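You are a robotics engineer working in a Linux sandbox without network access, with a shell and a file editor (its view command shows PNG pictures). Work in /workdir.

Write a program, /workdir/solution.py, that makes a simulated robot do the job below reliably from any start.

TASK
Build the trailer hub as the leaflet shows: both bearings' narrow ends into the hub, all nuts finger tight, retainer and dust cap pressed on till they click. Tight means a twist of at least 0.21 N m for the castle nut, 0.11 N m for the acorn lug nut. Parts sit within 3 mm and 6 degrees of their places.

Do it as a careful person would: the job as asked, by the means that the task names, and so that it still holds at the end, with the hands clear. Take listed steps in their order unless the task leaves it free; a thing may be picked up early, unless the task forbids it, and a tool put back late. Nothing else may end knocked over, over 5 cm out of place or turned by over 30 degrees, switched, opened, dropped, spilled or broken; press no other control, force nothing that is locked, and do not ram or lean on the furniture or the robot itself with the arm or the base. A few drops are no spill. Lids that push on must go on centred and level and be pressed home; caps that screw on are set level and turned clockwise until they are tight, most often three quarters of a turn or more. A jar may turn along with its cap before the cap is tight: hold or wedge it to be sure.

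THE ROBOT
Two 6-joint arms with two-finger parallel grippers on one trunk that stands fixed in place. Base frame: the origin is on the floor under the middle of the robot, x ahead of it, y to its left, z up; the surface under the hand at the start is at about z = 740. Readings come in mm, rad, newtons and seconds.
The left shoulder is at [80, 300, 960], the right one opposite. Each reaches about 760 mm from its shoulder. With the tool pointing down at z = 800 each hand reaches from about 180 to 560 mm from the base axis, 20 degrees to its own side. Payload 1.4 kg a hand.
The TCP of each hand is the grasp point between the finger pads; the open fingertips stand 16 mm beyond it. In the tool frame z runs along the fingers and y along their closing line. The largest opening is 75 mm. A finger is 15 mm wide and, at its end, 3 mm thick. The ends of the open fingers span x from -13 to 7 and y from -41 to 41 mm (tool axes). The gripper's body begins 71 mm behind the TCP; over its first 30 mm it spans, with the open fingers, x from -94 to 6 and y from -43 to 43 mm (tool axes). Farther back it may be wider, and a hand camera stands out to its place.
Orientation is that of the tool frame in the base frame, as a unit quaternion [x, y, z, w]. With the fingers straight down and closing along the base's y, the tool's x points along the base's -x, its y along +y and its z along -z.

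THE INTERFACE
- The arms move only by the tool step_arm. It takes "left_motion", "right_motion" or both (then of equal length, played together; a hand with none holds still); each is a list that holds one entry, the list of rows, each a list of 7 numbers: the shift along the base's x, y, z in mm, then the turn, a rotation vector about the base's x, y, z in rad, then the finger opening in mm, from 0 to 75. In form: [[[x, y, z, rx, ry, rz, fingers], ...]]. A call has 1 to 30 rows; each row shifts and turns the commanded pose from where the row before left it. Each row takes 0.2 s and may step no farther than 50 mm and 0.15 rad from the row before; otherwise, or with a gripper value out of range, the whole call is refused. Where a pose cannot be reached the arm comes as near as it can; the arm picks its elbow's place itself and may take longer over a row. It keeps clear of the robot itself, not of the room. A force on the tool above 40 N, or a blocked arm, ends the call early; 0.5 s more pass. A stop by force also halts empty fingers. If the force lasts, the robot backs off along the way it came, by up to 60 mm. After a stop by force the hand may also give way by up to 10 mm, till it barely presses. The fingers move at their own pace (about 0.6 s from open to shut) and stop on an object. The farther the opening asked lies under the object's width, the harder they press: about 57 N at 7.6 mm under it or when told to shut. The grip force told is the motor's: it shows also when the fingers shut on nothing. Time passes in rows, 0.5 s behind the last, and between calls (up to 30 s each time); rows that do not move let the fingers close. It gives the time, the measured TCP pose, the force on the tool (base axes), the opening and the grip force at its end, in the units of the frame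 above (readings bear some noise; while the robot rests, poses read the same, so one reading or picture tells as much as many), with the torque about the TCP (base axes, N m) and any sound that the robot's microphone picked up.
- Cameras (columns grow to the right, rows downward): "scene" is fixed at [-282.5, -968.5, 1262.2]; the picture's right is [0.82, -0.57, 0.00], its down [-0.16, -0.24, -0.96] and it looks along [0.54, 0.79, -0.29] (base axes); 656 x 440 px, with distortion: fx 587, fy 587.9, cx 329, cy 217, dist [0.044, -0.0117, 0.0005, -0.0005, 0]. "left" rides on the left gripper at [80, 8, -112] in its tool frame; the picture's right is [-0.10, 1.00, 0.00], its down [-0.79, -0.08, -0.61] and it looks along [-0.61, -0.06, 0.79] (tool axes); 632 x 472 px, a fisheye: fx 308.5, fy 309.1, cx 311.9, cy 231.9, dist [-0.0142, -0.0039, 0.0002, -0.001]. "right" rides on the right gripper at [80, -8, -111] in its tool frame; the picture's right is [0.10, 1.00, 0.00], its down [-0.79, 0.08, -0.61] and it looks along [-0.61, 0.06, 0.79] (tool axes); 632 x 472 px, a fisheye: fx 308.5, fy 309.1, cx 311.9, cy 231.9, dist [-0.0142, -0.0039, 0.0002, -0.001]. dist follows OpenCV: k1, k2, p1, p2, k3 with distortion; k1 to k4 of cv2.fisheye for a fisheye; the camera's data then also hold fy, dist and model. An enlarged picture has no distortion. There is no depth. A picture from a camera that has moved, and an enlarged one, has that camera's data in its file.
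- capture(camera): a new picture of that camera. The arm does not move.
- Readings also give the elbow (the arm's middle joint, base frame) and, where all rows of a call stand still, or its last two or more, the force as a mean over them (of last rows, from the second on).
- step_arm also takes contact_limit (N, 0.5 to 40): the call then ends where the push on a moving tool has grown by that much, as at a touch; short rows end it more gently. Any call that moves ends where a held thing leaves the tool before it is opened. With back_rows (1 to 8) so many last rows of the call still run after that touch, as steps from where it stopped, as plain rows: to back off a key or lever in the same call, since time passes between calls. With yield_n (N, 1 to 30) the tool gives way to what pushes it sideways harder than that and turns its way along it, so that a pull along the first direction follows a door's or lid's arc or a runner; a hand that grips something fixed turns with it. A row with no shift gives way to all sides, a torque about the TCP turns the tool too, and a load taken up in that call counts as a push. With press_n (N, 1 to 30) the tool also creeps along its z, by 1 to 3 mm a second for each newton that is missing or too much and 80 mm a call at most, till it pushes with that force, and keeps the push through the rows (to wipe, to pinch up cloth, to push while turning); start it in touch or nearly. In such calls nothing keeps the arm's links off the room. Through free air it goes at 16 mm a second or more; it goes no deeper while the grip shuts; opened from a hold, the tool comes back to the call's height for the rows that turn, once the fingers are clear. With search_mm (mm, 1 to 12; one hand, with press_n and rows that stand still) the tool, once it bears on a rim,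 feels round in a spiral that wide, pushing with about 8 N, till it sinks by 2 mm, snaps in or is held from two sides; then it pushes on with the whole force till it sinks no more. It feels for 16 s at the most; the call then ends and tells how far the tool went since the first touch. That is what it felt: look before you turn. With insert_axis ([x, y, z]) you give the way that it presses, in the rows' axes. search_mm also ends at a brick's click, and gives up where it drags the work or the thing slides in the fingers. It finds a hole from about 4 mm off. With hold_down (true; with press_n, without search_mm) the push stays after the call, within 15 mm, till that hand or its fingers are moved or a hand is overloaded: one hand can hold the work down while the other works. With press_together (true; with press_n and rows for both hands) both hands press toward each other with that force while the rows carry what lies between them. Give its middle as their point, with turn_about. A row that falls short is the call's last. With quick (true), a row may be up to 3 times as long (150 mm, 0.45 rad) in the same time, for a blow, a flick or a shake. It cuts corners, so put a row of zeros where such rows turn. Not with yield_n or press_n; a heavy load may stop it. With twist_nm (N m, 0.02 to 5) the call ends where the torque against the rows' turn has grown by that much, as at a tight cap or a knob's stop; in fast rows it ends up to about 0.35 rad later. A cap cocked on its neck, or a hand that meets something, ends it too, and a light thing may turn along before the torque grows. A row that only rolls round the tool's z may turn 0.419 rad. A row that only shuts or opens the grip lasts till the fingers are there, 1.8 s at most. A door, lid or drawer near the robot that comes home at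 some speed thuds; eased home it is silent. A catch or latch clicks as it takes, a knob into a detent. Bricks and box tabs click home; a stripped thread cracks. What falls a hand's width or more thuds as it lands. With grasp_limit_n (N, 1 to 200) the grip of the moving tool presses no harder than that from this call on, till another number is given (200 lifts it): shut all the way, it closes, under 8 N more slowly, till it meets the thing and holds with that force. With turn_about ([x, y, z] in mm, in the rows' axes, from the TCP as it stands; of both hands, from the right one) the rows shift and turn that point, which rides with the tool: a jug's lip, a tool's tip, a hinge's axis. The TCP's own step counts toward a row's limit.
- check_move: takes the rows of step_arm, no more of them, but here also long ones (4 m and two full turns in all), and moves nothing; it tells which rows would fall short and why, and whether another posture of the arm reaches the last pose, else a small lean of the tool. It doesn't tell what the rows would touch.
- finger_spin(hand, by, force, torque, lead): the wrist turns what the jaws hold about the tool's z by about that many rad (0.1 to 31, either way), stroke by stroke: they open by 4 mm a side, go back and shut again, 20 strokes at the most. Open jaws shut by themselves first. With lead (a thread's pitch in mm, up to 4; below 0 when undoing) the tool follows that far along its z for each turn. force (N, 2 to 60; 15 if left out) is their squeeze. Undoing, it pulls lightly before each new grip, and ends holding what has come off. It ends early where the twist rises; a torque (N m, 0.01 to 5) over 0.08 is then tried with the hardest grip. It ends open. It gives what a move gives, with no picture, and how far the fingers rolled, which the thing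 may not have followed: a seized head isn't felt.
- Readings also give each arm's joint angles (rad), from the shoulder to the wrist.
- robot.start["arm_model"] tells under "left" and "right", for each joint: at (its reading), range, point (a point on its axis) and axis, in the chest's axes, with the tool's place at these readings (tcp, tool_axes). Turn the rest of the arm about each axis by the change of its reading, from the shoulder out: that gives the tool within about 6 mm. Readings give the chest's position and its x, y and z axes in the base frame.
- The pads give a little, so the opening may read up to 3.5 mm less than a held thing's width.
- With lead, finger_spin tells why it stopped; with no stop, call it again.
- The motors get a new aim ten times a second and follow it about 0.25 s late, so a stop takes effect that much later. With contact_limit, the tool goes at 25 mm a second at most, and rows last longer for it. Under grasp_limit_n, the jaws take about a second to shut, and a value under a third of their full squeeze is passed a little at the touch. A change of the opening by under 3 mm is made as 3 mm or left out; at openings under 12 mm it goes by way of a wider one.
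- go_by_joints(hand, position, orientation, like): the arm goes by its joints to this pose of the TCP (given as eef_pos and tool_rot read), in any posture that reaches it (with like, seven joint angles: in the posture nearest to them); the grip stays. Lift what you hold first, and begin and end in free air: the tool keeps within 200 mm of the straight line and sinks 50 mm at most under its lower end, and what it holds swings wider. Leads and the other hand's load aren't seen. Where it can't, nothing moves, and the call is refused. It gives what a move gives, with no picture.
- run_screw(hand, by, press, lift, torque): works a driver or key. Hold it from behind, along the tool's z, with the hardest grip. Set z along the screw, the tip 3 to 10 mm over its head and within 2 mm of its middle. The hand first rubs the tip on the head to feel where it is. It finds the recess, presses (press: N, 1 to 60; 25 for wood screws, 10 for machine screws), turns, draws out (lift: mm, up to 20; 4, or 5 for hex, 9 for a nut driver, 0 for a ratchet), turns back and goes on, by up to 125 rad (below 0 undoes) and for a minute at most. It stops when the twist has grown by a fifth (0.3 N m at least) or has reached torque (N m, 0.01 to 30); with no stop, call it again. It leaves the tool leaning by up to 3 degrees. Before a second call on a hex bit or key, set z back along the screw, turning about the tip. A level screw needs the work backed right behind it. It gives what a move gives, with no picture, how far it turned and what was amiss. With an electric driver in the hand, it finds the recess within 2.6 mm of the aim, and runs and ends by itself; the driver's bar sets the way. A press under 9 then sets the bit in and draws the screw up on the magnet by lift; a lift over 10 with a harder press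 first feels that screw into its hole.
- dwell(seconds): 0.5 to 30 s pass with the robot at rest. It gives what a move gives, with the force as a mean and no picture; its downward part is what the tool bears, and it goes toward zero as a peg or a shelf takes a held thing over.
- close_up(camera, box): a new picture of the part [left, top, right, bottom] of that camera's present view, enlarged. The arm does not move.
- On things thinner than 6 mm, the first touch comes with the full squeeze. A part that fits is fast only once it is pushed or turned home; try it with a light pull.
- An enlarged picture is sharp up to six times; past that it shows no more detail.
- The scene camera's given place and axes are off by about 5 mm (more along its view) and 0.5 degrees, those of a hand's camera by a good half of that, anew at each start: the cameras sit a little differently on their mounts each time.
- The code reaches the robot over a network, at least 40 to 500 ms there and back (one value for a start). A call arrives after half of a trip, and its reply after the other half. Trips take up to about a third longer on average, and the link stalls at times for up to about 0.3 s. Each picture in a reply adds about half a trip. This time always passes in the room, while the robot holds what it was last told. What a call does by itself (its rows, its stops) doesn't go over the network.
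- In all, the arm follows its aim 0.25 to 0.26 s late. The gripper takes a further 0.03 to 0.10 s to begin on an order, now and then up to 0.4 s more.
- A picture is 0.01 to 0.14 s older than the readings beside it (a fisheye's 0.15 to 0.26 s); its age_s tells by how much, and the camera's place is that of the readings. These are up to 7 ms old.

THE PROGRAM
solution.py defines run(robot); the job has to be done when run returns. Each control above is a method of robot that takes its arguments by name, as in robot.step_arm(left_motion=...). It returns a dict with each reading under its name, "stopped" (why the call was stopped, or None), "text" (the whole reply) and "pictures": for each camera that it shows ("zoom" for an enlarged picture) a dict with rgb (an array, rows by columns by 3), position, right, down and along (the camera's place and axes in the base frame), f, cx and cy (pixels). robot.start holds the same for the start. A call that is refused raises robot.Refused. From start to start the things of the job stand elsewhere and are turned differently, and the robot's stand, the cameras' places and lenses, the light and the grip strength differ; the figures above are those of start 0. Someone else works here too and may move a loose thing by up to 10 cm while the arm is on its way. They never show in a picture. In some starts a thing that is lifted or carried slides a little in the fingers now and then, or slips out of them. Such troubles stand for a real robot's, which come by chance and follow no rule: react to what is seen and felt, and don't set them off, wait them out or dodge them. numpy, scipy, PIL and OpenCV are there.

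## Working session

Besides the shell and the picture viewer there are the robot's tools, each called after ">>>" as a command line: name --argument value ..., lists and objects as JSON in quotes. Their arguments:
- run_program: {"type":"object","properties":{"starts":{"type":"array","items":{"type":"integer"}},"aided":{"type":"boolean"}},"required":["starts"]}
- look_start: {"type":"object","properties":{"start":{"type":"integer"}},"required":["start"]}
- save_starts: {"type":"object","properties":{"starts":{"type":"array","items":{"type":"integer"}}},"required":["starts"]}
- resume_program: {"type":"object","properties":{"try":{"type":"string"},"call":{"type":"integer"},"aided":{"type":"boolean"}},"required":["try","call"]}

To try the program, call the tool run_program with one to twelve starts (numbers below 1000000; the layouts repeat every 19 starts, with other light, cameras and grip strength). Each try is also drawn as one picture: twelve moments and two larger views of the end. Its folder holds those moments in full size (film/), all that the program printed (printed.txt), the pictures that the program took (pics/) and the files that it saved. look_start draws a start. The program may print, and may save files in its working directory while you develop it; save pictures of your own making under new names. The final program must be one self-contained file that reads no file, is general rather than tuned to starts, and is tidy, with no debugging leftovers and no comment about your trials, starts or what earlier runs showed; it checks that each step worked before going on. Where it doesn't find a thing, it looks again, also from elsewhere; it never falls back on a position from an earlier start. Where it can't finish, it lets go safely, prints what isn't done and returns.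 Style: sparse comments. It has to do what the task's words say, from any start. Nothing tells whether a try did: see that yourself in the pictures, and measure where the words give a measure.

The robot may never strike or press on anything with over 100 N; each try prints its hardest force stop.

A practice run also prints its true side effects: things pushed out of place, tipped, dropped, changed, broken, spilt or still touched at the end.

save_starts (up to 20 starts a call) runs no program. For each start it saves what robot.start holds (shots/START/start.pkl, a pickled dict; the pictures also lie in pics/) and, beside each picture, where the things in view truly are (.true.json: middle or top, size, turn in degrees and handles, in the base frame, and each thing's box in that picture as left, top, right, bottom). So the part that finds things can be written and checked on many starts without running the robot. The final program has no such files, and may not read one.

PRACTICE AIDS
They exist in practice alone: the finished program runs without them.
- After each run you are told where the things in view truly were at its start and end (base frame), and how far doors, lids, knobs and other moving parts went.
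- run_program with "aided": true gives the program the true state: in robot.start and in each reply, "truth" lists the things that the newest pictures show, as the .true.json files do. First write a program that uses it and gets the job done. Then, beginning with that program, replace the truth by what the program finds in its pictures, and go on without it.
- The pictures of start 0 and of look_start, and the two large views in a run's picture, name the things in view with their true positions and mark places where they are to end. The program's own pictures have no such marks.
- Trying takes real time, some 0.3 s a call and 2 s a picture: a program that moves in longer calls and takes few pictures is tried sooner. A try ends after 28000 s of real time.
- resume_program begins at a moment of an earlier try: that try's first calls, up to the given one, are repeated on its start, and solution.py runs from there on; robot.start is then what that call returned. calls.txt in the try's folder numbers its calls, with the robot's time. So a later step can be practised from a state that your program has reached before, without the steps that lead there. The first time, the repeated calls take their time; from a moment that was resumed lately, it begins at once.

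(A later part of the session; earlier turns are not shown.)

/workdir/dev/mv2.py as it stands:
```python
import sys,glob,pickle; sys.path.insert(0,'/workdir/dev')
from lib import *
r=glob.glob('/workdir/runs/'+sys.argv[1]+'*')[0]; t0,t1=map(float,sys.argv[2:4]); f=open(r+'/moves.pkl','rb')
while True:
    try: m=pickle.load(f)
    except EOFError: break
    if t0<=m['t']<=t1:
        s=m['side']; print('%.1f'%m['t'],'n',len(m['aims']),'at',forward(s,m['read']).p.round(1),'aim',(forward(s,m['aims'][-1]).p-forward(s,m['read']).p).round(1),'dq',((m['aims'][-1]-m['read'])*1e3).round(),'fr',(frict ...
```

>>> run_program --starts '[27,32,38,40,42,43,48,49]' --aided true

```text
start 27: the program ran to its end; ended at 2691 s after 1383 calls; force stops 0; side effects: wj lug is still touched; picture: runs/049_start27/film.png
truly, at the start (base frame, mm): hub grease seal middle [320.0, -122.0, 745.0], turned -113.0 degrees; tapered hub bearing middle [323.0, 285.0, 747.0], turned 150.0 degrees; alloy wheel hub middle [411.0, 590.0, 777.0], turned 35.0 degrees; tapered hub bearing middle [361.0, -18.0, 757.0], turned -93.0 degrees; spindle washer middle [445.0, -32.0, 759.0], turned -93.0 degrees; castle nut middle [588.0, 340.0, 748.0], turned 145.0 degrees; nut retainer middle [476.0, 36.0, 757.0], turned 178.0 degrees; hub dust cap middle [288.0, 388.0, 758.0], turned 99.0 degrees; acorn lug nut middle [394.0, 436.0, 750.0], turned 145.0 degrees; acorn lug nut middle [517.0, 437.0, 750.0], turned 50.0 degrees; acorn lug nut middle [452.0, -101.0, 750.0], turned -36.0 degrees; acorn lug nut middle [526.0, 35.0, 760.0], turned 89.0 degrees; acorn lug nut middle [567.0, -20.0, 750.0], turned 0.0 degrees; hub parts board middle [439.0, 54.0, 749.0], turned -93.0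 degrees; leaflet middle [768.0, 305.0, 873.0], turned -100.0 degrees; copper head gasket middle [330.0, -695.0, 755.0], turned -90.0 degrees
truly, at the end (base frame, mm): alloy wheel hub middle [450.0, 299.0, 834.0], turned -15.0 degrees; hub dust cap middle [450.0, 300.0, 886.0], turned 7.0 degrees; acorn lug nut middle [405.0, 263.0, 866.0], turned 145.0 degrees; acorn lug nut middle [517.0, 437.0, 750.0], turned 50.0 degrees; acorn lug nut middle [464.0, 355.0, 866.0], turned -175.0 degrees; acorn lug nut middle [567.0, -20.0, 750.0], turned 0.0 degrees; hub parts board middle [440.0, 54.0, 749.0], turned -93.0 degrees; leaflet middle [768.0, 305.0, 873.0], turned -100.0 degrees
FAILED Abort() 9

start 32: the program ran to its end; ended at 2623 s after 1359 calls; force stops 0; side effects: wj lug is still touched; picture: runs/049_start32/film.png
truly, at the start (base frame, mm): hub grease seal middle [319.0, -98.0, 755.0], turned 77.0 degrees; tapered hub bearing middle [319.0, 70.0, 747.0], turned 19.0 degrees; alloy wheel hub middle [444.0, 377.0, 777.0], turned -81.0 degrees; tapered hub bearing middle [350.0, -230.0, 757.0], turned -90.0 degrees; spindle washer middle [435.0, -240.0, 759.0], turned -90.0 degrees; castle nut middle [252.0, -121.0, 748.0], turned 132.0 degrees; nut retainer middle [584.0, -333.0, 747.0], turned -139.0 degrees; hub dust cap middle [268.0, 250.0, 758.0], turned -173.0 degrees; acorn lug nut middle [253.0, -204.0, 750.0], turned -37.0 degrees; acorn lug nut middle [478.0, 156.0, 760.0], turned -151.0 degrees; acorn lug nut middle [284.0, -8.0, 750.0], turned 124.0 degrees; acorn lug nut middle [567.0, -44.0, 750.0], turned 93.0 degrees; acorn lug nut middle [575.0, -109.0, 750.0], turned -152.0 degrees; hub parts board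 middle [425.0, -155.0, 749.0], turned -90.0 degrees; leaflet middle [756.0, 85.0, 873.0], turned -79.0 degrees
truly, at the end (base frame, mm): alloy wheel hub middle [450.0, 98.0, 834.0], turned -91.0 degrees; hub dust cap middle [450.0, 100.0, 886.0], turned -138.0 degrees; acorn lug nut middle [253.0, -204.0, 750.0], turned -37.0 degrees; acorn lug nut middle [469.0, 153.0, 866.0], turned 154.0 degrees; acorn lug nut middle [284.0, -8.0, 750.0], turned 124.0 degrees; acorn lug nut middle [567.0, -44.0, 750.0], turned 93.0 degrees; acorn lug nut middle [403.0, 67.0, 866.0], turned -164.0 degrees; hub parts board middle [425.0, -155.0, 749.0], turned -90.0 degrees; leaflet middle [756.0, 85.0, 873.0], turned -79.0 degrees
FAILED Abort() 9

start 38: the program ran to its end; ended at 590 s after 370 calls; force stops 0; side effects: wj hub is still touched; picture: runs/049_start38/film.png
truly, at the start (base frame, mm): hub grease seal middle [276.0, -129.0, 745.0], turned -108.0 degrees; tapered hub bearing middle [454.0, -177.0, 757.0], turned -34.0 degrees; alloy wheel hub middle [389.0, 363.0, 777.0], turned 4.0 degrees; tapered hub bearing middle [350.0, -230.0, 757.0], turned -90.0 degrees; spindle washer middle [435.0, -240.0, 759.0], turned -90.0 degrees; castle nut middle [515.0, 171.0, 754.0], turned -21.0 degrees; nut retainer middle [519.0, 88.0, 754.0], turned 88.0 degrees; hub dust cap middle [280.0, 187.0, 758.0], turned -99.0 degrees; acorn lug nut middle [585.0, -192.0, 750.0], turned -145.0 degrees; acorn lug nut middle [582.0, -135.0, 750.0], turned 133.0 degrees; acorn lug nut middle [406.0, -10.0, 752.0], turned 123.0 degrees; acorn lug nut middle [369.0, -117.0, 760.0], turned 5.0 degrees; acorn lug nut middle [488.0, -303.0, 750.0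], turned 100.0 degrees; hub parts board middle [425.0, -155.0, 749.0], turned -90.0 degrees; leaflet middle [753.0, 110.0, 873.0], turned -104.0 degrees
truly, at the end (base frame, mm): hub grease seal middle [450.0, 100.0, 801.0], turned 114.0 degrees; tapered hub bearing middle [450.0, 100.0, 814.0], turned -19.0 degrees; alloy wheel hub middle [449.0, 100.0, 861.0], turned -14.0 degrees; tapered hub bearing middle [450.0, 100.0, 890.0], turned -79.0 degrees; spindle washer middle [435.0, -240.0, 759.0], turned -90.0 degrees; castle nut middle [516.0, 298.0, 748.0], turned -1.0 degrees; nut retainer middle [451.0, 255.0, 747.0], turned 106.0 degrees; hub dust cap middle [280.0, 187.0, 758.0], turned -99.0 degrees; acorn lug nut middle [585.0, -192.0, 750.0], turned -145.0 degrees; acorn lug nut middle [582.0, -135.0, 750.0], turned 133.0 degrees; acorn lug nut middle [406.0, -10.0, 752.0], turned 123.0 degrees; acorn lug nut middle [369.0, -117.0, 760.0], turned 5.0 degrees; acorn lug nut middle [488.0, -303.0, 750.0], turned 100.0 degrees; hub parts board middle [425.0, -155.0, 749.0], turned -90.0 degrees; leaflet middle [753.0, 110.0, 873.0], turned -104.0 degrees
FAILED Abort() 3

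start 40: the program ran to its end; ended at 1448 s after 805 calls; force stops 0; side effects: none; picture: runs/049_start40/film.png
truly, at the start (base frame, mm): hub grease seal middle [244.0, 370.0, 745.0], turned -85.0 degrees; tapered hub bearing middle [337.0, -32.0, 757.0], turned -138.0 degrees; alloy wheel hub middle [392.0, 498.0, 777.0], turned 173.0 degrees; tapered hub bearing middle [266.0, -113.0, 757.0], turned -94.0 degrees; spindle washer middle [350.0, -130.0, 759.0], turned -94.0 degrees; castle nut middle [294.0, 305.0, 748.0], turned 57.0 degrees; nut retainer middle [568.0, -88.0, 747.0], turned 147.0 degrees; hub dust cap middle [252.0, 497.0, 758.0], turned 118.0 degrees; acorn lug nut middle [307.0, 225.0, 750.0], turned 170.0 degrees; acorn lug nut middle [437.0, -206.0, 750.0], turned 149.0 degrees; acorn lug nut middle [486.0, -3.0, 750.0], turned -9.0 degrees; acorn lug nut middle [235.0, 125.0, 750.0], turned -42.0 degrees; acorn lug nut middle [533.0, 172.0, 750.0], turned 120.0 degrees; hub parts board middle [347.0, -44.0, 749.0], turned -94.0 degrees; leaflet middle [707.0, 279.0, 873.0], turned -93.0 degrees
truly, at the end (base frame, mm): hub grease seal middle [400.0, 250.0, 801.0], turned -53.0 degrees; tapered hub bearing middle [400.0, 250.0, 814.0], turned -98.0 degrees; alloy wheel hub middle [400.0, 250.0, 834.0], turned 152.0 degrees; tapered hub bearing middle [400.0, 250.0, 863.0], turned 21.0 degrees; spindle washer middle [400.0, 249.0, 872.0], turned -154.0 degrees; castle nut middle [400.0, 250.0, 881.0], turned -80.0 degrees; hub dust cap middle [400.0, 250.0, 885.0], turned 92.0 degrees; acorn lug nut middle [333.0, 21.0, 760.0], turned -107.0 degrees; acorn lug nut middle [437.0, -206.0, 750.0], turned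 149.0 degrees; acorn lug nut middle [486.0, -3.0, 750.0], turned -9.0 degrees; acorn lug nut middle [235.0, 125.0, 750.0], turned -42.0 degrees; acorn lug nut middle [533.0, 172.0, 750.0], turned 120.0 degrees; leaflet middle [707.0, 279.0, 873.0], turned -93.0 degrees; hub parts board middle [347.0, -44.0, 749.0], turned -94.0 degrees
FAILED Abort() 7

start 42: the program ran to its end; ended at 346 s after 186 calls; force stops 0; side effects: none; picture: runs/049_start42/film.png
truly, at the start (base frame, mm): hub grease seal middle [492.0, 410.0, 745.0], turned -16.0 degrees; tapered hub bearing middle [665.0, 105.0, 747.0], turned -19.0 degrees; alloy wheel hub middle [343.0, 332.0, 777.0], turned 146.0 degrees; tapered hub bearing middle [400.0, -30.0, 757.0], turned -90.0 degrees; spindle washer middle [485.0, -40.0, 759.0], turned -90.0 degrees; castle nut middle [620.0, 225.0, 748.0], turned -116.0 degrees; nut retainer middle [591.0, 394.0, 747.0], turned -9.0 degrees; hub dust cap middle [368.0, 572.0, 758.0], turned -128.0 degrees; acorn lug nut middle [375.0, 193.0, 750.0], turned 120.0 degrees; acorn lug nut middle [332.0, -52.0, 750.0], turned -107.0 degrees; acorn lug nut middle [634.0, 327.0, 750.0], turned -163.0 degrees; acorn lug nut middle [646.0, -22.0, 750.0], turned -101.0 degrees; acorn lug nut middle [506.0, 92.0, 760.0], turned 5.0 degrees; hub parts board middle [475.0, 45.0, 749.0], turned -90.0 degrees; copper head gasket middle [380.0, -695.0, 755.0], turned -90.0 degrees; gasket rest middle [380.0, -695.0, 747.0], turned -90.0 degrees
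truly, at the end (base frame, mm): hub grease seal middle [500.0, 300.0, 801.0], turned 153.0 degrees; tapered hub bearing middle [737.0, 43.0, 747.0], turned -21.0 degrees; alloy wheel hub middle [343.0, 332.0, 777.0], turned 146.0 degrees; tapered hub bearing middle [400.0, -30.0, 757.0], turned -90.0 degrees; spindle washer middle [485.0, -40.0, 759.0], turned -90.0 degrees; castle nut middle [620.0, 225.0, 748.0], turned -116.0 degrees; nut retainer middle [591.0, 394.0, 747.0], turned -9.0 degrees; hub dust cap middle [368.0, 572.0, 758.0], turned -128.0 degrees; acorn lug nut middle [375.0, 193.0, 750.0], turned 120.0 degrees; acorn lug nut middle [332.0, -52.0, 750.0], turned -107.0 degrees; acorn lug nut middle [634.0, 327.0, 750.0], turned -163.0 degrees; acorn lug nut middle [412.0, 110.0, 767.0], turned -29.0 degrees; acorn lug nut middle [506.0, 92.0, 760.0], turned 5.0 degrees; hub parts board middle [475.0, 45.0, 749.0], turned -90.0 degrees
FAILED Abort() 1

start 43: the program ran to its end; ended at 3145 s after 1419 calls; force stops 0; side effects: none; picture: runs/049_start43/film.png
truly, at the start (base frame, mm): hub grease seal middle [341.0, 168.0, 751.0], turned 106.0 degrees; tapered hub bearing middle [492.0, 128.0, 757.0], turned -120.0 degrees; alloy wheel hub middle [508.0, 450.0, 777.0], turned -47.0 degrees; tapered hub bearing middle [411.0, -26.0, 757.0], turned -83.0 degrees; spindle washer middle [497.0, -26.0, 759.0], turned -83.0 degrees; castle nut middle [357.0, 320.0, 748.0], turned 40.0 degrees; nut retainer middle [550.0, 38.0, 757.0], turned -175.0 degrees; hub dust cap middle [319.0, 423.0, 758.0], turned -110.0 degrees; acorn lug nut middle [415.0, 290.0, 750.0], turned -164.0 degrees; acorn lug nut middle [596.0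, -118.0, 750.0], turned 65.0 degrees; acorn lug nut middle [640.0, 297.0, 750.0], turned 176.0 degrees; acorn lug nut middle [542.0, -127.0, 750.0], turned 72.0 degrees; acorn lug nut middle [289.0, 24.0, 750.0], turned 118.0 degrees; hub parts board middle [477.0, 57.0, 749.0], turned -83.0 degrees; leaflet middle [812.0, 326.0, 873.0], turned -95.0 degrees; copper head gasket middle [380.0, -695.0, 755.0], turned -90.0 degrees
truly, at the end (base frame, mm): alloy wheel hub middle [499.0, 299.0, 834.0], turned -74.0 degrees; hub dust cap middle [500.0, 300.0, 885.0], turned -138.0 degrees; acorn lug nut middle [501.0, 357.0, 866.0], turned -180.0 degrees; acorn lug nut middle [596.0, -118.0, 750.0], turned 65.0 degrees; acorn lug nut middle [640.0, 297.0, 750.0], turned 176.0 degrees; acorn lug nut middle [542.0, -127.0, 750.0], turned 72.0 degrees; acorn lug nut middle [289.0, 24.0, 750.0], turned 118.0 degrees; leaflet middle [812.0, 326.0, 873.0], turned -95.0 degrees; hub parts board middle [477.0, 57.0, 749.0], turned -83.0 degrees
FAILED Abort() 8

start 48: the program ran to its end; ended at 932 s after 494 calls; force stops 0; side effects: none; picture: runs/049_start48/film.png
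truly, at the start (base frame, mm): hub grease seal middle [312.0, 413.0, 745.0], turned 89.0 degrees; tapered hub bearing middle [356.0, 343.0, 747.0], turned 110.0 degrees; alloy wheel hub middle [498.0, 435.0, 777.0], turned 6.0 degrees; tapered hub bearing middle [350.0, -80.0, 757.0], turned -90.0 degrees; spindle washer middle [435.0, -90.0, 759.0], turned -90.0 degrees; castle nut middle [299.0, 211.0, 748.0], turned 3.0 degrees; nut retainer middle [296.0, 81.0, 754.0], turned -103.0 degrees; hub dust cap middle [315.0, 576.0, 758.0], turned -67.0 degrees; acorn lug nut middle [275.0, 9.0, 750.0], turned -120.0 degrees; acorn lug nut middle [346.0, 178.0, 750.0], turned -141.0 degrees; acorn lug nut middle [539.0, -130.0, 759.0], turned -94.0 degrees; acorn lug nut middle [249.0, -60.0, 750.0], turned 107.0 degrees; acorn lug nut middle [574.0, 66.0, 750.0], turned 29.0 degrees; hub parts board middle [425.0, -5.0, 749.0], turned -90.0 degrees; leaflet middle [736.0, 155.0, 873.0], turned -97.0 degrees
truly, at the end (base frame, mm): alloy wheel hub middle [451.0, 249.0, 834.0], turned 3.0 degrees; tapered hub bearing middle [451.0, 249.0, 872.0], turned -64.0 degrees; spindle washer middle [387.0, 240.0, 850.0], turned -83.0 degrees; castle nut middle [299.0, 211.0, 748.0], turned 3.0 degrees; nut retainer middle [296.0, 81.0, 754.0], turned -103.0 degrees; hub dust cap middle [315.0, 576.0, 758.0], turned -67.0 degrees; acorn lug nut middle [346.0, 178.0, 750.0], turned -141.0 degrees; acorn lug nut middle [539.0, -130.0, 759.0], turned -94.0 degrees; acorn lug nut middle [249.0, -60.0, 750.0], turned 107.0 degrees; hub parts board middle [425.0, -5.0, 749.0], turned -90.0 degrees
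FAILED Abort() 4

start 49: the program ran to its end; ended at 679 s after 417 calls; force stops 0; side effects: wj bearing is still touched; picture: runs/049_start49/film.png
truly, at the start (base frame, mm): hub grease seal middle [613.0, -236.0, 745.0], turned 36.0 degrees; tapered hub bearing middle [300.0, -258.0, 752.0], turned -161.0 degrees; alloy wheel hub middle [465.0, 352.0, 777.0], turned 40.0 degrees; tapered hub bearing middle [355.0, -185.0, 757.0], turned -90.0 degrees; spindle washer middle [439.0, -195.0, 759.0], turned -90.0 degrees; castle nut middle [340.0, 193.0, 748.0], turned -133.0 degrees; nut retainer middle [489.0, -54.0, 757.0], turned 0.0 degrees; hub dust cap middle [264.0, 411.0, 758.0], turned 23.0 degrees; acorn lug nut middle [284.0, 92.0, 750.0], turned -112.0 degrees; acorn lug nut middle [359.0, -96.0, 760.0], turned 63.0 degrees; acorn lug nut middle [586.0, 182.0, 750.0], turned -10.0 degrees; acorn lug nut middle [292.0, -5.0, 753.0], turned -124.0 degrees; acorn lug nut middle [376.0, 66.0, 750.0], turned 39.0 degrees; hub parts board middle [430.0, -110.0, 749.0], turned -90.0 degrees; leaflet middle [719.0, 46.0, 873.0], turned -88.0 degrees
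truly, at the end (base frame, mm): hub grease seal middle [450.0, 150.0, 801.0], turned -83.0 degrees; tapered hub bearing middle [450.0, 150.0, 814.0], turned 5.0 degrees; alloy wheel hub middle [451.0, 151.0, 834.0], turned 2.0 degrees; tapered hub bearing middle [352.0, -183.0, 793.0], turned -91.0 degrees; spindle washer middle [439.0, -195.0, 759.0], turned -90.0 degrees; castle nut middle [340.0, 193.0, 748.0], turned -133.0 degrees; nut retainer middle [489.0, -54.0, 757.0], turned 0.0 degrees; hub dust cap middle [264.0, 411.0, 758.0], turned 23.0 degrees; acorn lug nut middle [284.0, 92.0, 750.0], turned -112.0 degrees; acorn lug nut middle [359.0, -96.0, 760.0], turned 63.0 degrees; acorn lug nut middle [379.0, 495.0, 757.0], turned 0.0 degrees; acorn lug nut middle [292.0, -4.0, 752.0], turned -126.0 degrees; acorn lug nut middle [376.0, 66.0, 750.0], turned 39.0 degrees; hub parts board middle [430.0, -110.0, 749.0], turned -90.0 degrees; leaflet middle [719.0, 46.0, 873.0], turned -88.0 degrees
FAILED Abort() 3
```

```bash
cd /workdir/runs; for s in 27 32 38 40 42 43 48 49; do echo == $s; grep -E "^ *[0-9.]+ (TROUBLE|STEP)" 049_start$s/log.txt | cut -c1-150 | sed 's/stopped in row/row/' | awk '{printf "%s\n",$0}' | awk '/STEP/{printf "%s%s:%s ", (p?"":""),$1,$4; p=1; next}{print ""; print; p=0}'; echo; done
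```

```text
== 27
226.1:grease 302.5:inner 355.1:hub 400.4:outer 
 418.4 TROUBLE outer bearing 0 held badly ['fit', 'bring_on']
478.7:washer 529.3:castle 948.4:retainer 1008.8:dust 1070.8:lug 
1316.2 TROUBLE lug nut 0 cannot find the lug nut ['fit', 'screw', 'regrip', 'see']

1353.9 TROUBLE lug nut 1 cannot get a grip on the lug nut ['fit', 'screw', 'regrip']
1491.7:lug 
1727.1 TROUBLE lug nut 0 cannot get a grip on the lug nut ['fit', 'screw', 'regrip']

2067.1 TROUBLE lug nut 1 cannot get a grip on the lug nut ['fit', 'screw', 'regrip']

2203.1 TROUBLE lug nut 2 cannot get a grip on the lug nut ['fit', 'screw', 'regrip']

2641.2 TROUBLE lug nut 3 the arm fell short ['fit', 'screw', 'regrip', 'follow', 'send']

2690.7 TROUBLE lug nut 4 the arm fell short ['fit', 'screw', 'regrip', 'follow', 'send']

== 32
217.4:grease 315.2:inner 
 321.1 TROUBLE inner bearing 0 cannot find the inner bearing ['fit', 'fetch', 'take', 'see']

 384.4 TROUBLE inner bearing 1 the inner bearing sits askew ['fit', 'judge']

 432.7 TROUBLE inner bearing 2 the inner bearing sits askew ['fit', 'judge']
497.2:hub 605.1:outer 667.3:washer 789.0:castle 
 977.9 TROUBLE castle nut 0 the arm fell short ['fit', 'screw', 'regrip', 'follow', 'send']

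1355.9 TROUBLE castle nut 1 the arm fell short ['fit', 'screw', 'regrip', 'follow', 'send']
1577.2:retainer 1693.5:dust 1768.1:lug 
1934.5 TROUBLE lug nut 0 cannot get a grip on the lug nut ['fit', 'screw', 'regrip']

1961.2 TROUBLE lug nut 1 cannot get a grip on the lug nut ['fit', 'screw', 'regrip']
2228.5:lug 
2622.9 TROUBLE lug nut 0 the lug nut does not come tight ['fit', 'screw']

== 38
183.1:grease 307.5:inner 364.5:hub 495.2:outer 
 512.4 TROUBLE outer bearing 0 held badly ['fit', 'bring_on']

 582.9 TROUBLE outer bearing 1 cannot make out the hub ['fit', 'inspect', 'sight']

 586.3 TROUBLE outer bearing 2 cannot make out the hub ['fit', 'inspect', 'sight']

 586.3 TROUBLE outer bearing 3 cannot make out the hub ['fit', 'inspect', 'sight']

 586.3 TROUBLE outer bearing 4 cannot make out the hub ['fit', 'inspect', 'sight']

 586.3 TROUBLE outer bearing 5 cannot make out the hub ['fit', 'inspect', 'sight']

 586.3 TROUBLE outer bearing 6 cannot make out the hub ['fit', 'inspect', 'sight']

 586.3 TROUBLE outer bearing 7 cannot make out the hub ['fit', 'inspect', 'sight']

== 40
209.1:grease 289.8:inner 344.6:hub 432.1:outer 
 452.0 TROUBLE outer bearing 0 held badly ['fit', 'bring_on']

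 485.2 TROUBLE outer bearing 1 held badly ['fit', 'bring_on']

 518.3 TROUBLE outer bearing 2 held badly ['fit', 'bring_on']

 551.3 TROUBLE outer bearing 3 held badly ['fit', 'bring_on']

 583.7 TROUBLE outer bearing 4 held badly ['fit', 'bring_on']
647.0:washer 695.0:castle 
 738.2 TROUBLE castle nut 0 cannot make out the castle nut ['fit', 'bring_on', 'enter', 'feel']
1234.3:retainer 1349.2:dust 
1424.1 TROUBLE dust cap 0 the dust cap is not home ['fit']

1447.2 TROUBLE dust cap 1 the dust cap is not home ['fit']

== 42
202.3:grease 274.5:inner 
 280.0 TROUBLE inner bearing 0 cannot find the inner bearing ['fit', 'fetch', 'take', 'see']

 322.1 TROUBLE inner bearing 1 cannot get at the inner bearing ['fit', 'fetch', 'shift']

 329.2 TROUBLE inner bearing 2 cannot get at the inner bearing ['fit', 'fetch', 'shift']

 334.8 TROUBLE inner bearing 3 cannot get at the inner bearing ['fit', 'fetch', 'shift']

 340.1 TROUBLE inner bearing 4 cannot get at the inner bearing ['fit', 'fetch', 'shift']

 345.6 TROUBLE inner bearing 5 cannot get at the inner bearing ['fit', 'fetch', 'shift']

 345.6 TROUBLE inner bearing 6 cannot get at the inner bearing ['fit', 'fetch', 'shift']

 345.6 TROUBLE inner bearing 7 cannot get at the inner bearing ['fit', 'fetch', 'shift']

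== 43
221.0:grease 311.6:inner 370.1:hub 479.3:outer 
 499.9 TROUBLE outer bearing 0 held badly ['fit', 'bring_on']
579.1:washer 629.1:castle 
1224.9 TROUBLE castle nut 0 cannot get a grip on the castle nut ['fit', 'screw', 'regrip']

1277.8 TROUBLE castle nut 1 cannot get a grip on the castle nut ['fit', 'screw', 'regrip']

1345.4 TROUBLE castle nut 2 cannot get a grip on the castle nut ['fit', 'screw', 'regrip']

1492.5 TROUBLE castle nut 3 cannot get a grip on the castle nut ['fit', 'screw', 'regrip']
1831.9:retainer 1913.0:dust 1993.7:lug 
2503.0 TROUBLE lug nut 0 cannot get a grip on the lug nut ['fit', 'screw', 'regrip']

3114.6 TROUBLE lug nut 1 cannot get a grip on the lug nut ['fit', 'screw', 'regrip']

3144.6 TROUBLE lug nut 2 cannot get a grip on the lug nut ['fit', 'screw', 'regrip']

== 48
217.7:grease 300.5:inner 353.4:hub 410.3:outer 459.9:washer 
 539.7 TROUBLE washer 0 the washer sits askew ['fit', 'judge']

 557.8 TROUBLE washer 1 missed the washer ['fit', 'fetch', 'take']

 562.5 TROUBLE washer 2 the washer sits askew ['fit', 'judge']

 581.9 TROUBLE washer 3 missed the washer ['fit', 'fetch', 'take']

 683.5 TROUBLE washer 4 cannot find the washer ['fit', 'fetch', 'take', 'see']

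 765.8 TROUBLE washer 5 cannot find the washer ['fit', 'fetch', 'take', 'see']

 847.8 TROUBLE washer 6 cannot find the washer ['fit', 'fetch', 'take', 'see']

 931.3 TROUBLE washer 7 cannot find the washer ['fit', 'fetch', 'take', 'see']

== 49
196.6:grease 
 279.2 TROUBLE grease seal 0 caught on the spindle ['fit', 'bring_on']

 290.2 TROUBLE grease seal 1 cannot make out the grease seal ['fit', 'bring_on', 'align', 'feel']

 300.9 TROUBLE grease seal 2 the grease seal sits askew ['fit', 'judge']

 320.9 TROUBLE grease seal 3 row 10 (left hand): the held thing left the tool; the commanded pose is now the measured one ['fit', 'fetch', 
410.1:inner 
 435.9 TROUBLE inner bearing 0 row 6 (right hand): the held thing left the tool; the commanded pose is now the measured one ['fit', 'fetch'

 466.9 TROUBLE inner bearing 1 row 3 (left hand): the held thing left the tool; the commanded pose is now the measured one ['fit', 'fetch',

 472.7 TROUBLE inner bearing 2 cannot find the inner bearing ['fit', 'fetch', 'take', 'see']
580.5:hub 662.3:outer 
 679.2 TROUBLE outer bearing 0 held badly ['fit', 'bring_on']
```

```bash
cd /workdir/runs && for s in 27 32 38 40 42 43 48 49; do echo "$s $(stat -c %y 049_start$s/raw/001.pkl | cut -c12-19) $(stat -c %y 049_start$s/log.txt | cut -c12-19) pics $(ls 049_start$s/raw | wc -l) $(tail -1 049_start$s/calls.txt | cut -c1-60)"; done; stat -c '%y %n' 049_start43/*.state | cut -c12-19,36- | sort | tr '\n' ' '
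```

```text
27 14:35:55 18:08:49 pics 474 1383 2690.7 s step_arm
32 14:35:51 17:46:54 pics 428 1359 2622.9 s step_arm
38 14:35:12 15:07:45 pics 108 370 589.5 s close_up
40 14:35:17 16:07:42 pics 238 805 1447.4 s close_up
42 14:35:17 14:49:55 pics 68 186 345.6 s step_arm
43 14:35:52 18:43:15 pics 504 1419 3145.1 s close_up
48 14:35:15 15:20:50 pics 197 494 931.5 s close_up
49 14:35:49 15:05:29 pics 115 417 679.3 s close_up
14:43:57 049_start43/surveyed.state 14:48:15 049_start43/step0.state 14:51:07 049_start43/step1.state 14:57:43 049_start43/step2.state 14:58:30 049_start43/trouble1.state 15:02:50 049_start43/step3.state 15:06:00 049_start43/step4.state 15:52:16 049_start43/trouble2.state 15:57:21 049_start43/trouble3.state 16:03:01 049_start43/trouble4.state 16:17:32 049_start43/trouble5.state 16:48:04 049_start43/step5.state 16:52:14 049_start43/step6.state 16:56:57 049_start43/step7.state 17:43:52 049_start43/trouble6.state 18:41:38 049_start43/trouble7.state 18:43:15 049_start43/trouble8.state 
```

```bash
cd /workdir/runs && awk '$1>570 && $1<720' 049_start27/log.txt | grep -v -E "settle|travel|cmp" | cut -c1-170 | head -70
```

```text
 573.3   stroke 89.91 False w 28.00 drift [-1.57 -2.51 -0.79] [0.1, -0.21, 0.04]
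 573.3      truth stle nut [450.0, 300.0, 888.0] y82 t0;
 576.5   hub [-3.01  0.38  0.73] tilt 0.74 spun 0.09 0.69
 576.5   inspect castle nut height 140.01 seat 135 [  0.46  -0.94 139.66] tilt 0.44 0.70
 576.5   wrench 10 43.60 80.00 190.00
 583.5   see castle nut (array([-2.05,  2.13, -0.05]), 0.5) 0.73
 583.5   regrip [  3.32   3.85 -20.43] 24.89
 585.6   see castle nut (array([ 1.48,  0.74, -0.11]), 1.1) 0.70
 585.6   regrip [ 3.68 -0.61  0.74] 0.67
 595.5   stroke 182.35 False w 28.20 drift [-3.06 -4.56 -0.95] [0.07, -0.12, 0.05]
 595.5      truth stle nut [450.0, 300.0, 887.0] y-100 t0;
 599.8   see castle nut (array([-0.73,  0.31, -0.14]), 1.3) 0.68
 599.8   regrip [2.29 0.19 1.1 ] 1.77
 609.6   stroke 179.02 False w 28.20 drift [-1.71 -4.91 -0.54] [0.08, -0.01, 0.05]
 609.6      truth stle nut [450.0, 300.0, 886.0] y81 t0;
 613.9   see castle nut (array([-0.21,  0.06,  0.12]), 1.3) 0.72
 613.9   regrip [2.46 0.91 1.89] 1.36
 624.4   stroke 179.55 False w 28.20 drift [-0.7  -6.   -1.09] [-0.05, 0.13, 0.04]
 624.4      truth stle nut [450.0, 300.0, 885.0] y-99 t0;
 628.7   see castle nut (array([ 0.43, -0.4 ,  0.15]), 1.3) 0.72
 628.7   regrip [3.24 0.96 0.88] 1.20
 637.5   stroke 180.37 False w 28.20 drift [-1.49 -5.13 -1.16] [-0.02, -0.02, 0.03]
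 637.5      truth stle nut [450.0, 300.0, 884.0] y80 t0;
 641.7   see castle nut (array([-0.04,  0.01,  0.05]), 1.1) 0.72
 641.7   regrip [4.43 1.94 0.95] 1.02
 643.3   see castle nut (array([ 0.64,  0.37, -0.27]), 1.3) 0.69
 643.3   regrip [4.34 1.62 0.49] -0.42
 644.9   see castle nut (array([-0.54, -0.24,  0.08]), 1.2) 0.70
 644.9   regrip [4.14 1.07 0.96] 0.22
 654.6   stroke 180.08 False w 28.20 drift [-1.34 -5.37 -1.37] [-0.04, -0.19, 0.05]
 654.6      truth stle nut [450.0, 300.0, 884.0] y-100 t0;
 658.9   see castle nut (array([-0.05,  1.05,  0.1 ]), 1.1) 0.68
 658.9   regrip [3.99 1.54 1.94] 1.19
 660.5   see castle nut (array([-0.09, -1.01, -0.04]), 1.1) 0.71
 660.5   regrip [2.9  1.07 1.41] -0.32
 672.3   stroke 180.77 False w 28.20 drift [-0.95 -4.98 -0.07] [0.0, 0.06, 0.07]
 672.3      truth stle nut [450.0, 300.0, 883.0] y81 t0;
 676.5   see castle nut (array([-0.2 , -0.27, -0.24]), 1.3) 0.69
 676.5   regrip [ 3.69 -0.32 -0.63] 1.07
 678.1   see castle nut (array([ 0.56, -0.07,  0.24]), 1.2) 0.73
 678.1   regrip [ 3.06  0.5  -0.48] -0.13
 685.9    ! ['stopped in row 27 (left hand): the torque grew by the amount asked; the commanded pose is now the measured one']
 685.9   stroke 149.96 True w 28.20 drift [-0.59 -4.31 -1.08] [-0.1, -0.02, -0.06]
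 685.9      truth stle nut [450.0, 300.0, 882.0] y-69 t0;
 689.4   see castle nut (array([ 0.21,  0.19, -0.33]), 1.3) 0.68
 689.4   regrip [ 2.31 -0.27  0.87] -1.10
 696.3   stroke 36.58 False w 27.80 drift [-0.57 -2.85  1.74] [0.2, 0.26, 0.03]
 696.3      truth stle nut [450.0, 300.0, 882.0] y-103 t0;
 699.0   see castle nut (array([-0.82, -0.93,  1.27]), 0.8) 0.64
 699.0   regrip [ 0.14  2.42 -0.29] -3.27
 706.5    ! ['stopped in row 29 (left hand): the held thing left the tool; the commanded pose is now the measured one']
 706.5   stroke 173.66 False w 0.00 drift [  4.29 -23.01  -1.11] [0.09, 0.13, -0.01]
 706.5      truth stle nut [450.0, 300.0, 882.0] y166 t0;
 710.0   see castle nut (array([-0.28,  0.06, -0.29]), 0.5) 0.74
 710.0   regrip [-0.49 -0.94 -0.75] 19.86
 712.0   see castle nut (array([ 0.32, -0.55,  0.42]), 0.5) 0.64
 712.0   regrip [ 1.95 -1.39  1.19] -0.64
 715.5    ! ['stopped in row 7 (left hand): the torque grew by the amount asked; the commanded pose is now the measured one']
 715.5   stroke 0.13 True w 28.00 drift [-0.21 -0.45  1.7 ] [0.23, 0.4, 0.05]
 715.5      truth stle nut [450.0, 300.0, 882.0] y166 t0;
 717.3   see castle nut (array([-0.17, -1.48, -0.56]), 0.5) 0.64
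 717.3   regrip [-0.84  1.77  0.03] -1.03
```

```bash
cd /workdir && cat > st.sh <<'EOF'
#!/bin/bash
# st.sh run t0 t1 : compact stroke listing
python3 - "$@" <<'P'
import sys,re,glob
r=glob.glob('/workdir/runs/'+sys.argv[1]+'*')[0]; t0,t1=map(float,sys.argv[2:4]); out=[]; last=''; n=0
for l in open(r+'/log.txt'):
    w=l.split()
    try: t=float(w[0])
    except: continue
    if not t0<=t<=t1: continue
    if w[1]=='regrip': last=' '.join('%.0f'%float(x) for x in re.findall(r'-?\d+\.?\d*',l[8:])); n+=1
    elif w[1]=='stroke':
        v=re.findall(r'-?\d+\.?\d*',l[8:]); out.append('%.0f r%d(%s) %4.0f%s w%.1f d(%s) tz%s'%(t,n,last,float(v[0]),'*' if 'True' in l else ' ',float(v[1]),' '.join('%.0f'%float(x) for x in v[2:5]),v[-1])); n=0
    elif w[1]=='truth' and out: out[-1]+=' | '+' '.join('z%s y%s t%s'%m for m in re.findall(r'(\d+)\.0\] y(-?\d+) t(\d+)',l))
    elif w[1] in('TROUBLE','STEP','wrench','inspect'): out.append(' '.join(w)[:110])
print('\n'.join(out))
P
EOF
chmod +x st.sh; ./st.sh 049_start27 700 1500
```

```text
706 r0()  174  w0.0 d(4 -23 -1) tz-0.01 | z882 y166 t0
716 r2(2 -1 1 -1)    0* w28.0 d(-0 -0 2) tz0.05 | z882 y166 t0
726 r1(-1 2 0 -1)   32  w28.0 d(-1 1 -0) tz1.25 | z882 y138 t0
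733 r2(1 2 1 -0)   17  w31.0 d(-2 1 2) tz0.37 | z882 y138 t0
740 r2(1 0 1 -0)    3* w34.5 d(-1 1 -0) tz-0.01 | z882 y138 t0
749 r1(-1 4 -2 3)   34  w0.0 d(12 13 1) tz0.02 | z882 y135 t0
759 r4(2 1 -2 0)    2* w28.5 d(-3 0 0) tz-0.05 | z882 y135 t0
768 r1(1 0 -1 1)   37  w0.0 d(17 12 3) tz0.0 | z882 y132 t0
777 r3(3 1 1 -0)   28  w32.5 d(-2 -3 2) tz0.28 | z882 y132 t0
784 r2(2 1 1 0)    4* w34.5 d(-2 1 0) tz0.15 | z882 y132 t0
792 r1(1 1 1 4)   29  w0.0 d(15 11 4) tz0.0 | z882 y131 t0
798 r2(2 2 1 1)    6* w35.2 d(-2 0 -0) tz0.08 | z882 y131 t0
808 r1(1 2 0 4)   36  w0.0 d(17 12 2) tz0.0 | z882 y128 t0
817 r3(2 2 -0 0)   12* w30.0 d(-0 3 0) tz-0.02 | z882 y128 t0
830 r3(4 -0 -0 -2)   33  w31.2 d(4 2 1) tz0.7 | z882 y123 t0
845 r4(4 1 2 -1)   34  w32.0 d(-3 -3 1) tz0.64 | z882 y120 t0
851 r2(3 0 1 -1)   -1  w29.2 d(-2 -1 1) tz-0.05 | z882 y120 t0
857 r1(1 1 0 -3)   80  w11.0 d(21 -6 1) tz0.01 | z882 y120 t0
868 r2(1 0 -2 -1)   38  w0.0 d(16 8 2) tz0.03 | z882 y118 t0
876 r2(-0 0 1 -0)   23  w31.2 d(3 2 1) tz0.29 | z882 y118 t0
883 r2(3 2 1 0)    2* w34.5 d(-3 0 -0) tz0.06 | z882 y118 t0
892 r1(1 4 -2 2)   35  w0.0 d(17 11 2) tz-0.02 | z882 y116 t0
901 r2(1 -3 1 -1)   77  w14.0 d(16 -8 1) tz-0.04 | z882 y116 t0
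908 r2(1 2 1 -0)    1* w27.8 d(-2 -0 1) tz0.1 | z882 y115 t0
917 r1(1 1 -0 0)   37  w0.0 d(18 9 2) tz-0.02 | z882 y114 t0
924 r2(2 -1 1 -1)   -0  w28.2 d(-1 -0 1) tz-0.12 | z882 y114 t0
931 r1(1 1 -0 -1)   85  w0.0 d(21 -9 0) tz0.0 | z882 y114 t0
939 r2(2 -2 1 -0)    1* w27.8 d(0 -1 2) tz0.06 | z882 y113 t0
945 r1(-0 -1 -1 -0)    4* w28.0 d(-0 -0 -1) tz0.02 | z882 y112 t0
948.4 inspect castle nut height 136.01 seat 135 [ -0.34 -0.16 136.1 ] tilt 1.83 0.62
948.4 STEP 6 retainer
993.8 inspect retainer height 140.78 seat 138.30 [ 0.93 0.76 140.3 ] tilt 1.07 0.75
1008.8 inspect retainer height 139.61 seat 138.30 [ 0.37 0.3 139.43] tilt 1.67 0.70
1008.8 STEP 7 dust cap
1056.4 inspect dust cap height 130.45 seat 128.50 [ 0.93 -0.08 129.81] tilt 0.14 0.72
1070.8 inspect dust cap height 128.97 seat 128.50 [ 1.02 -0.16 128.23] tilt 0.20 0.74
1070.8 STEP 8 lug nut
1177.1 inspect lug nut height 116.11 seat 109.60 [ 0.49 -0.12 116.12] tilt 0.52 0.45
1177.1 wrench 20 29.10 90.00 190.00
1191 r2(1 2 -2 1)  171  w18.5 d(0 0 -0) tz0.01 | z881 y113 t0 z885 y-153 t0 z873 y31 t0
1203 r1(-1 2 0 0)  180  w18.5 d(-1 4 -1) tz0.07 | z881 y113 t0 z885 y-153 t0 z872 y-149 t0
1215 r1(1 1 0 5)  180  w18.5 d(-2 3 -0) tz0.04 | z881 y113 t0 z885 y-153 t0 z872 y31 t0
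1229 r2(4 2 0 1)  182  w18.5 d(-0 3 -1) tz0.01 | z881 y113 t0 z885 y-153 t0 z871 y-149 t0
1244 r2(1 3 2 -6)  185  w18.5 d(-0 2 -1) tz0.08 | z881 y113 t0 z885 y-153 t0 z870 y31 t0
1255 r1(0 0 1 -4)  180  w18.5 d(-3 3 -0) tz0.03 | z881 y113 t0 z885 y-153 t0 z870 y-149 t0
1262 r1(-1 3 2 1)   12* w18.5 d(-4 3 0) tz-0.03 | z881 y113 t0 z885 y-153 t0 z870 y-161 t0
1272 r2(2 2 1 -1)   37  w18.2 d(-1 1 -0) tz0.06 | z881 y113 t0 z885 y-153 t0 z870 y168 t0
1282 r2(3 1 1 -2)  134  w18.5 d(-0 0 0) tz0.01 | z881 y113 t0 z885 y-153 t0 z869 y35 t0
1296 r2(2 1 0 -1)  176  w18.5 d(0 3 0) tz0.09 | z881 y113 t0 z885 y-153 t0 z868 y-144 t0
1310 r2(-0 2 -1 -6)  182  w18.5 d(-1 4 0) tz0.06 | z881 y113 t0 z885 y-153 t0 z868 y35 t0
1316.2 TROUBLE lug nut 0 cannot find the lug nut ['fit', 'screw', 'regrip', 'see']
1328.4 inspect lug nut height 112.72 seat 109.60 [ -0.57 0.56 113.4 ] tilt 0.49 0.57
1331.3 inspect lug nut height 112.02 seat 109.60 [ 0.62 -0.25 111.68] tilt 0.62 0.60
1331.3 wrench 20 29.10 90.00 190.00
1342 r3(1 -0 -1 -0)  125  w18.5 d(-2 0 -0) tz0.02 | z881 y113 t0 z885 y-153 t0 z867 y-89 t0
1353.9 TROUBLE lug nut 1 cannot get a grip on the lug nut ['fit', 'screw', 'regrip']
1358.6 inspect lug nut height 110.08 seat 109.60 [ 0.04 -1.24 110.2 ] tilt 3.34 0.53
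1358.6 wrench 20 29.10 90.00 190.00
1369 r6(1 1 1 1)  178  w18.5 d(-2 5 -1) tz0.04 | z881 y113 t0 z885 y-153 t0 z867 y91 t0
1387 r3(-0 2 -0 -4)  176  w18.5 d(-0 1 -0) tz-0.01 | z881 y113 t0 z885 y-153 t0 z866 y-89 t0
1396 r1(-2 3 2 2)   76* w19.0 d(1 6 0) tz0.03 | z881 y113 t0 z885 y-153 t0 z866 y-158 t0
1406 r1(1 1 -1 6)   37  w20.2 d(-1 3 0) tz0.2 | z881 y113 t0 z885 y-153 t0 z866 y-159 t0
1416 r2(-1 0 -1 -2)   66  w0.0 d(15 9 4) tz0.02 | z881 y113 t0 z885 y-153 t0 z866 y-159 t0
1424 r1(1 3 0 1)  106  w0.0 d(16 -5 4) tz0.01 | z881 y113 t0 z885 y-153 t0 z866 y-159 t0
1432 r2(2 2 2 9)    0* w19.8 d(-3 0 -0) tz0.02 | z881 y113 t0 z885 y-153 t0 z866 y-159 t0
1441 r1(3 -0 1 10)   40  w19.5 d(2 1 0) tz0.03 | z881 y113 t0 z885 y-153 t0 z866 y-159 t0
1453 r2(-0 0 3 7)  163  w19.8 d(-2 0 0) tz0.01 | z881 y113 t0 z885 y-153 t0 z866 y-159 t0
1460 r1(0 3 -1 1)   26* w19.5 d(0 7 1) tz0.05 | z881 y113 t0 z885 y-153 t0 z866 y-159 t0
1472 r2(3 3 -0 -3)   35  w20.8 d(-2 3 -1) tz0.39 | z881 y113 t0 z885 y-153 t0 z866 y-160 t0
1478 r2(2 1 -0 -3)   -1* w19.0 d(-2 1 2) tz-0.14 | z881 y113 t0 z885 y-153 t0 z866 y-160 t0
1484 r1(-0 0 -0 -1)    5* w18.2 d(-2 1 -0) tz0.08 | z881 y113 t0 z885 y-153 t0 z866 y-160 t0
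1489 r1(-0 1 -1 1)    2* w18.5 d(-3 2 1) tz0.09 | z881 y113 t0 z885 y-153 t0 z866 y-160 t0
1491.7 inspect lug nut height 109.51 seat 109.60 [ -0.79 -2.85 110.9 ] tilt 3.13 0.53
1491.7 STEP 9 lug nut
```

```bash
cd /workdir && python3 dev/mv2.py 049_start27 720 762 | cut -c1-190; awk '$1>726 && $1<762' runs/049_start27/log.txt | grep '!' | cut -c1-150; awk '$2>726 && $2<762' runs/049_start27/calls.txt | tr '\n' ';'
```

```text
726.1 n 30 at [451.4 298.6 888.8] aim [ 2.3 -4.2 -2.6] dq [  16.    8.   -2.  -14.  -26. -146.] fr [ 5. 21. 16. 11.  8.  9.] F [-0.2 -0.9  0.4]
728.8 n 10 at [449.2 298.4 887.9] aim [-3.   3.4  6.3] dq [ -5. -24.  10.   9.  10.  11.] fr [ 5. 21. 16. 10. 10.  9.] F [ 1.9  0.3 -0.7]
730.4 n 3 at [450.6 300.8 887.8] aim [-3.7  3.9  6. ] dq [ -6. -20.   7.  14.  10.   7.] fr [ 5. 21. 16. 10. 10.  9.] F [ 1.8 -0.3 -1. ]
734.7 n 6 at [449.3 302.9 887.3] aim [ 0.2  0.6 -1.2] dq [-2. -1.  7. -9. -0. -1.] fr [ 5. 21. 16. 10.  9.  9.] F [ 1.2 -0.5  1.2]
736.7 n 5 at [448.8 300.1 887.4] aim [-2.6  1.   7.2] dq [  2. -24.   6.  11.  11.  13.] fr [ 5. 20. 16. 10. 10.  9.] F [ 2.6  0.4 -0.7]
741.6 n 6 at [453.4 299.4 890.7] aim [ 4.6 -0.8 11.3] dq [ -1. -22. -11.  -0.  -7.  -5.] fr [ 5. 21. 16. 10.  9.  9.] F [-1.2 -0.3 -1.6]
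750.4 n 6 at [450.1 299.1 887.6] aim [-3.2 -3.9  7.1] dq [  5. -21.   4.  15. -10.   8.] fr [ 5. 21. 16. 10.  9.  9.] F [ 3.1  0.3 -0.2]
753.0 n 7 at [448.  296.4 888. ] aim [ 2.6  4.3 11.3] dq [ -6. -28.  -5.   4.  12.   9.] fr [ 5. 21. 16. 10.  9.  9.] F [ 1.5 -0.9  0.1]
754.6 n 3 at [452.9 300.5 893.6] aim [ 8.1  3.2 10.2] dq [ -7. -17. -16. -12.   0. -11.] fr [ 5. 21. 16. 10. 10.  9.] F [-1.  -0.7 -1.3]
756.1 n 3 at [450.7 300.  890.7] aim [ 0.2  2.7 -4. ] dq [ -6.   4.  10. -12.   3.  13.] fr [ 5. 21. 16. 10.  9.  9.] F [ 0.7 -0.6  0.9]
760.5 n 6 at [450.  300.6 889.1] aim [ -2.    2.5 -11.1] dq [ -6.  23.  10. -16.  -1. -28.] fr [ 5. 21. 16. 10. 10.  9.] F [0.3 0.  0.5]
 732.9    ! ['stopped in row 9 (left hand): the held thing left the tool; the commanded pose is now the measured one']
 739.8    ! ['stopped in row 10 (left hand): the torque grew by the amount asked; the commanded pose is now the measured one']
 748.6    ! ['stopped in row 28 (left hand): the held thing left the tool; the commanded pose is now the measured one']
 758.7    ! ['stopped in row 8 (left hand): the torque grew by the amount asked; the commanded pose is now the measured one']
407 726.1 s step_arm;408 728.8 s step_arm;409 729.0 s close_up;410 730.4 s step_arm;411 730.5 s close_up;412 732.9 s step_arm;413 734.7 s step_arm;414 734.8 s close_up;415 736.7 s step_arm;416 736.8 s close_up;417 739.8 s step_arm;418 741.6 s step_arm;419 741.8 s close_up;420 748.6 s step_arm;421 750.4 s step_arm;422 750.6 s close_up;423 753.0 s step_arm;424 753.1 s close_up;425 754.6 s step_arm;426 754.7 s close_up;427 756.1 s step_arm;428 756.2 s close_up;429 758.7 s step_arm;430 760.5 s step_arm;431 760.7 s close_up;
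```

```bash
cd /workdir/runs && for s in 27 32 38 40 43 48 49; do echo == $s; sed -n '/STEP 3/,/STEP 4/p' 049_start$s/log.txt | grep -E "gripping|lifted|feel|entered|inspect|TROUBLE|wriggled" | awk '/lifted/{f=1} {if($2=="feel"&&!f)next; if($2=="feel")f=0; print}' | cut -c1-130 | head -14; done
```

```text
== 27
 415.1   gripping, miss [-1.27  0.3  -2.77]
 418.4   lifted outer bearing w 41.50 54.20
 418.4   feel outer bearing [-0.51 -0.29 -0.61] [ 0.65 -0.44 -0.16] 0.83 w 41.50
 418.4 TROUBLE outer bearing 0 held badly ['fit', 'bring_on']
 448.2   gripping, miss [-1.06  1.17 -1.  ]
 451.5   lifted outer bearing w 41.20 53.80
 451.5   feel outer bearing [ 0.1  -0.68 -0.33] [ 0.58  0.11 -0.14] 0.81 w 41.20
 470.5   entered [ -0.14   0.29 125.66] height 125.51 tilt 0.47
 478.7   inspect outer bearing height 118.47 seat 117.70 [  2.18  -0.64 117.01] tilt 0.39 0.74
== 32
 619.8   gripping, miss [ 5.05  1.8  -1.11]
 623.3   lifted outer bearing w 41.80 53.70
 623.3   feel outer bearing [-2.69 -1.63 -0.62] [ 0.49 -0.69 -0.33] 0.88 w 41.80
 663.6   entered [ -1.63   0.12 125.79] height 125.27 tilt 1.15
 667.3   inspect outer bearing height 116.86 seat 117.70 [ -0.48   0.79 117.38] tilt 0.24 0.71
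== 38
 509.1   gripping, miss [ 0.08  1.83 -2.77]
 512.4   lifted outer bearing w 41.10 56.50
 512.4   feel outer bearing [ 0.79 -1.59 -0.6 ] [ 0.64 -0.51 -0.44] 0.85 w 41.10
 512.4 TROUBLE outer bearing 0 held badly ['fit', 'bring_on']
 548.4   gripping, miss [ 0.57  1.11 -0.43]
 551.6   lifted outer bearing w 41.40 57.20
 551.6   feel outer bearing [-0.43 -1.24 -0.41] [ 0.35 -0.23 -0.09] 0.80 w 41.40
 574.7   entered [ -0.35  -0.09 124.38] height 124.10 tilt 2.15
 582.9 TROUBLE outer bearing 1 cannot make out the hub ['fit', 'inspect', 'sight']
 586.3 TROUBLE outer bearing 2 cannot make out the hub ['fit', 'inspect', 'sight']
 586.3 TROUBLE outer bearing 3 cannot make out the hub ['fit', 'inspect', 'sight']
 586.3 TROUBLE outer bearing 4 cannot make out the hub ['fit', 'inspect', 'sight']
 586.3 TROUBLE outer bearing 5 cannot make out the hub ['fit', 'inspect', 'sight']
 586.3 TROUBLE outer bearing 6 cannot make out the hub ['fit', 'inspect', 'sight']
== 40
 448.6   gripping, miss [-0.33 -1.44 -4.35]
 452.0   lifted outer bearing w 40.90 53.10
 452.0   feel outer bearing [-0.28  1.36 -0.52] [ 1.05 -1.02 -0.24] 0.85 w 40.90
 452.0 TROUBLE outer bearing 0 held badly ['fit', 'bring_on']
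 481.7   gripping, miss [-3.25 -0.26 -4.53]
 485.2   lifted outer bearing w 40.90 53.60
 485.2   feel outer bearing [ 1.07  0.02 -0.45] [ 0.74 -0.81 -0.16] 0.83 w 40.90
 485.2 TROUBLE outer bearing 1 held badly ['fit', 'bring_on']
 514.8   gripping, miss [-2.46  0.65 -3.85]
 518.3   lifted outer bearing w 40.90 53.00
 518.3   feel outer bearing [ 0.89 -0.65 -0.01] [ 0.78 -0.94 -0.17] 0.84 w 40.90
 518.3 TROUBLE outer bearing 2 held badly ['fit', 'bring_on']
 547.8   gripping, miss [ 3.37 -2.45 -3.51]
 551.3   lifted outer bearing w 41.60 53.40
== 43
 496.0   gripping, miss [-2.49 -2.94 -2.81]
 499.9   lifted outer bearing w 41.00 53.30
 499.9   feel outer bearing [ 0.96  2.92 -0.89] [ 0.8  -0.22 -0.19] 0.82 w 41.00
 499.9 TROUBLE outer bearing 0 held badly ['fit', 'bring_on']
 536.1   gripping, miss [-0.29 -0.96 -1.36]
 540.0   lifted outer bearing w 41.90 54.00
 540.0   feel outer bearing [-1.04  1.48 -0.75] [ 0.37 -0.1  -0.09] 0.81 w 41.90
 570.0   entered [  0.3   -0.42 125.85] height 126.23 tilt 0.88
 579.1   inspect outer bearing height 118.16 seat 117.70 [  1.38  -0.6  117.07] tilt 0.33 0.68
== 48
 426.2   gripping, miss [-0.03  0.31  0.7 ]
 429.8   lifted outer bearing w 41.00 54.70
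 429.8   feel outer bearing [ 0.09 -0.05 -1.27] [ 0.87 -0.37 -0.22] 0.82 w 41.00
 451.3   entered [  0.44  -0.85 123.63] height 124.16 tilt 0.61
 459.9   inspect outer bearing height 118.52 seat 117.70 [  1.69  -1.32 117.  ] tilt 0.17 0.75
== 49
 676.0   gripping, miss [-3.18 -0.11 -3.21]
 679.2   lifted outer bearing w 41.50 52.00
 679.2   feel outer bearing [-1.06  0.04 -0.27] [ 0.89 -0.52 -0.39] 0.84 w 41.50
 679.2 TROUBLE outer bearing 0 held badly ['fit', 'bring_on']
    import traceback; log('TROUBLE', step.kind.name, self.setbacks, trouble, [f.name for f in traceback.extract_tb(again.__traceba
```

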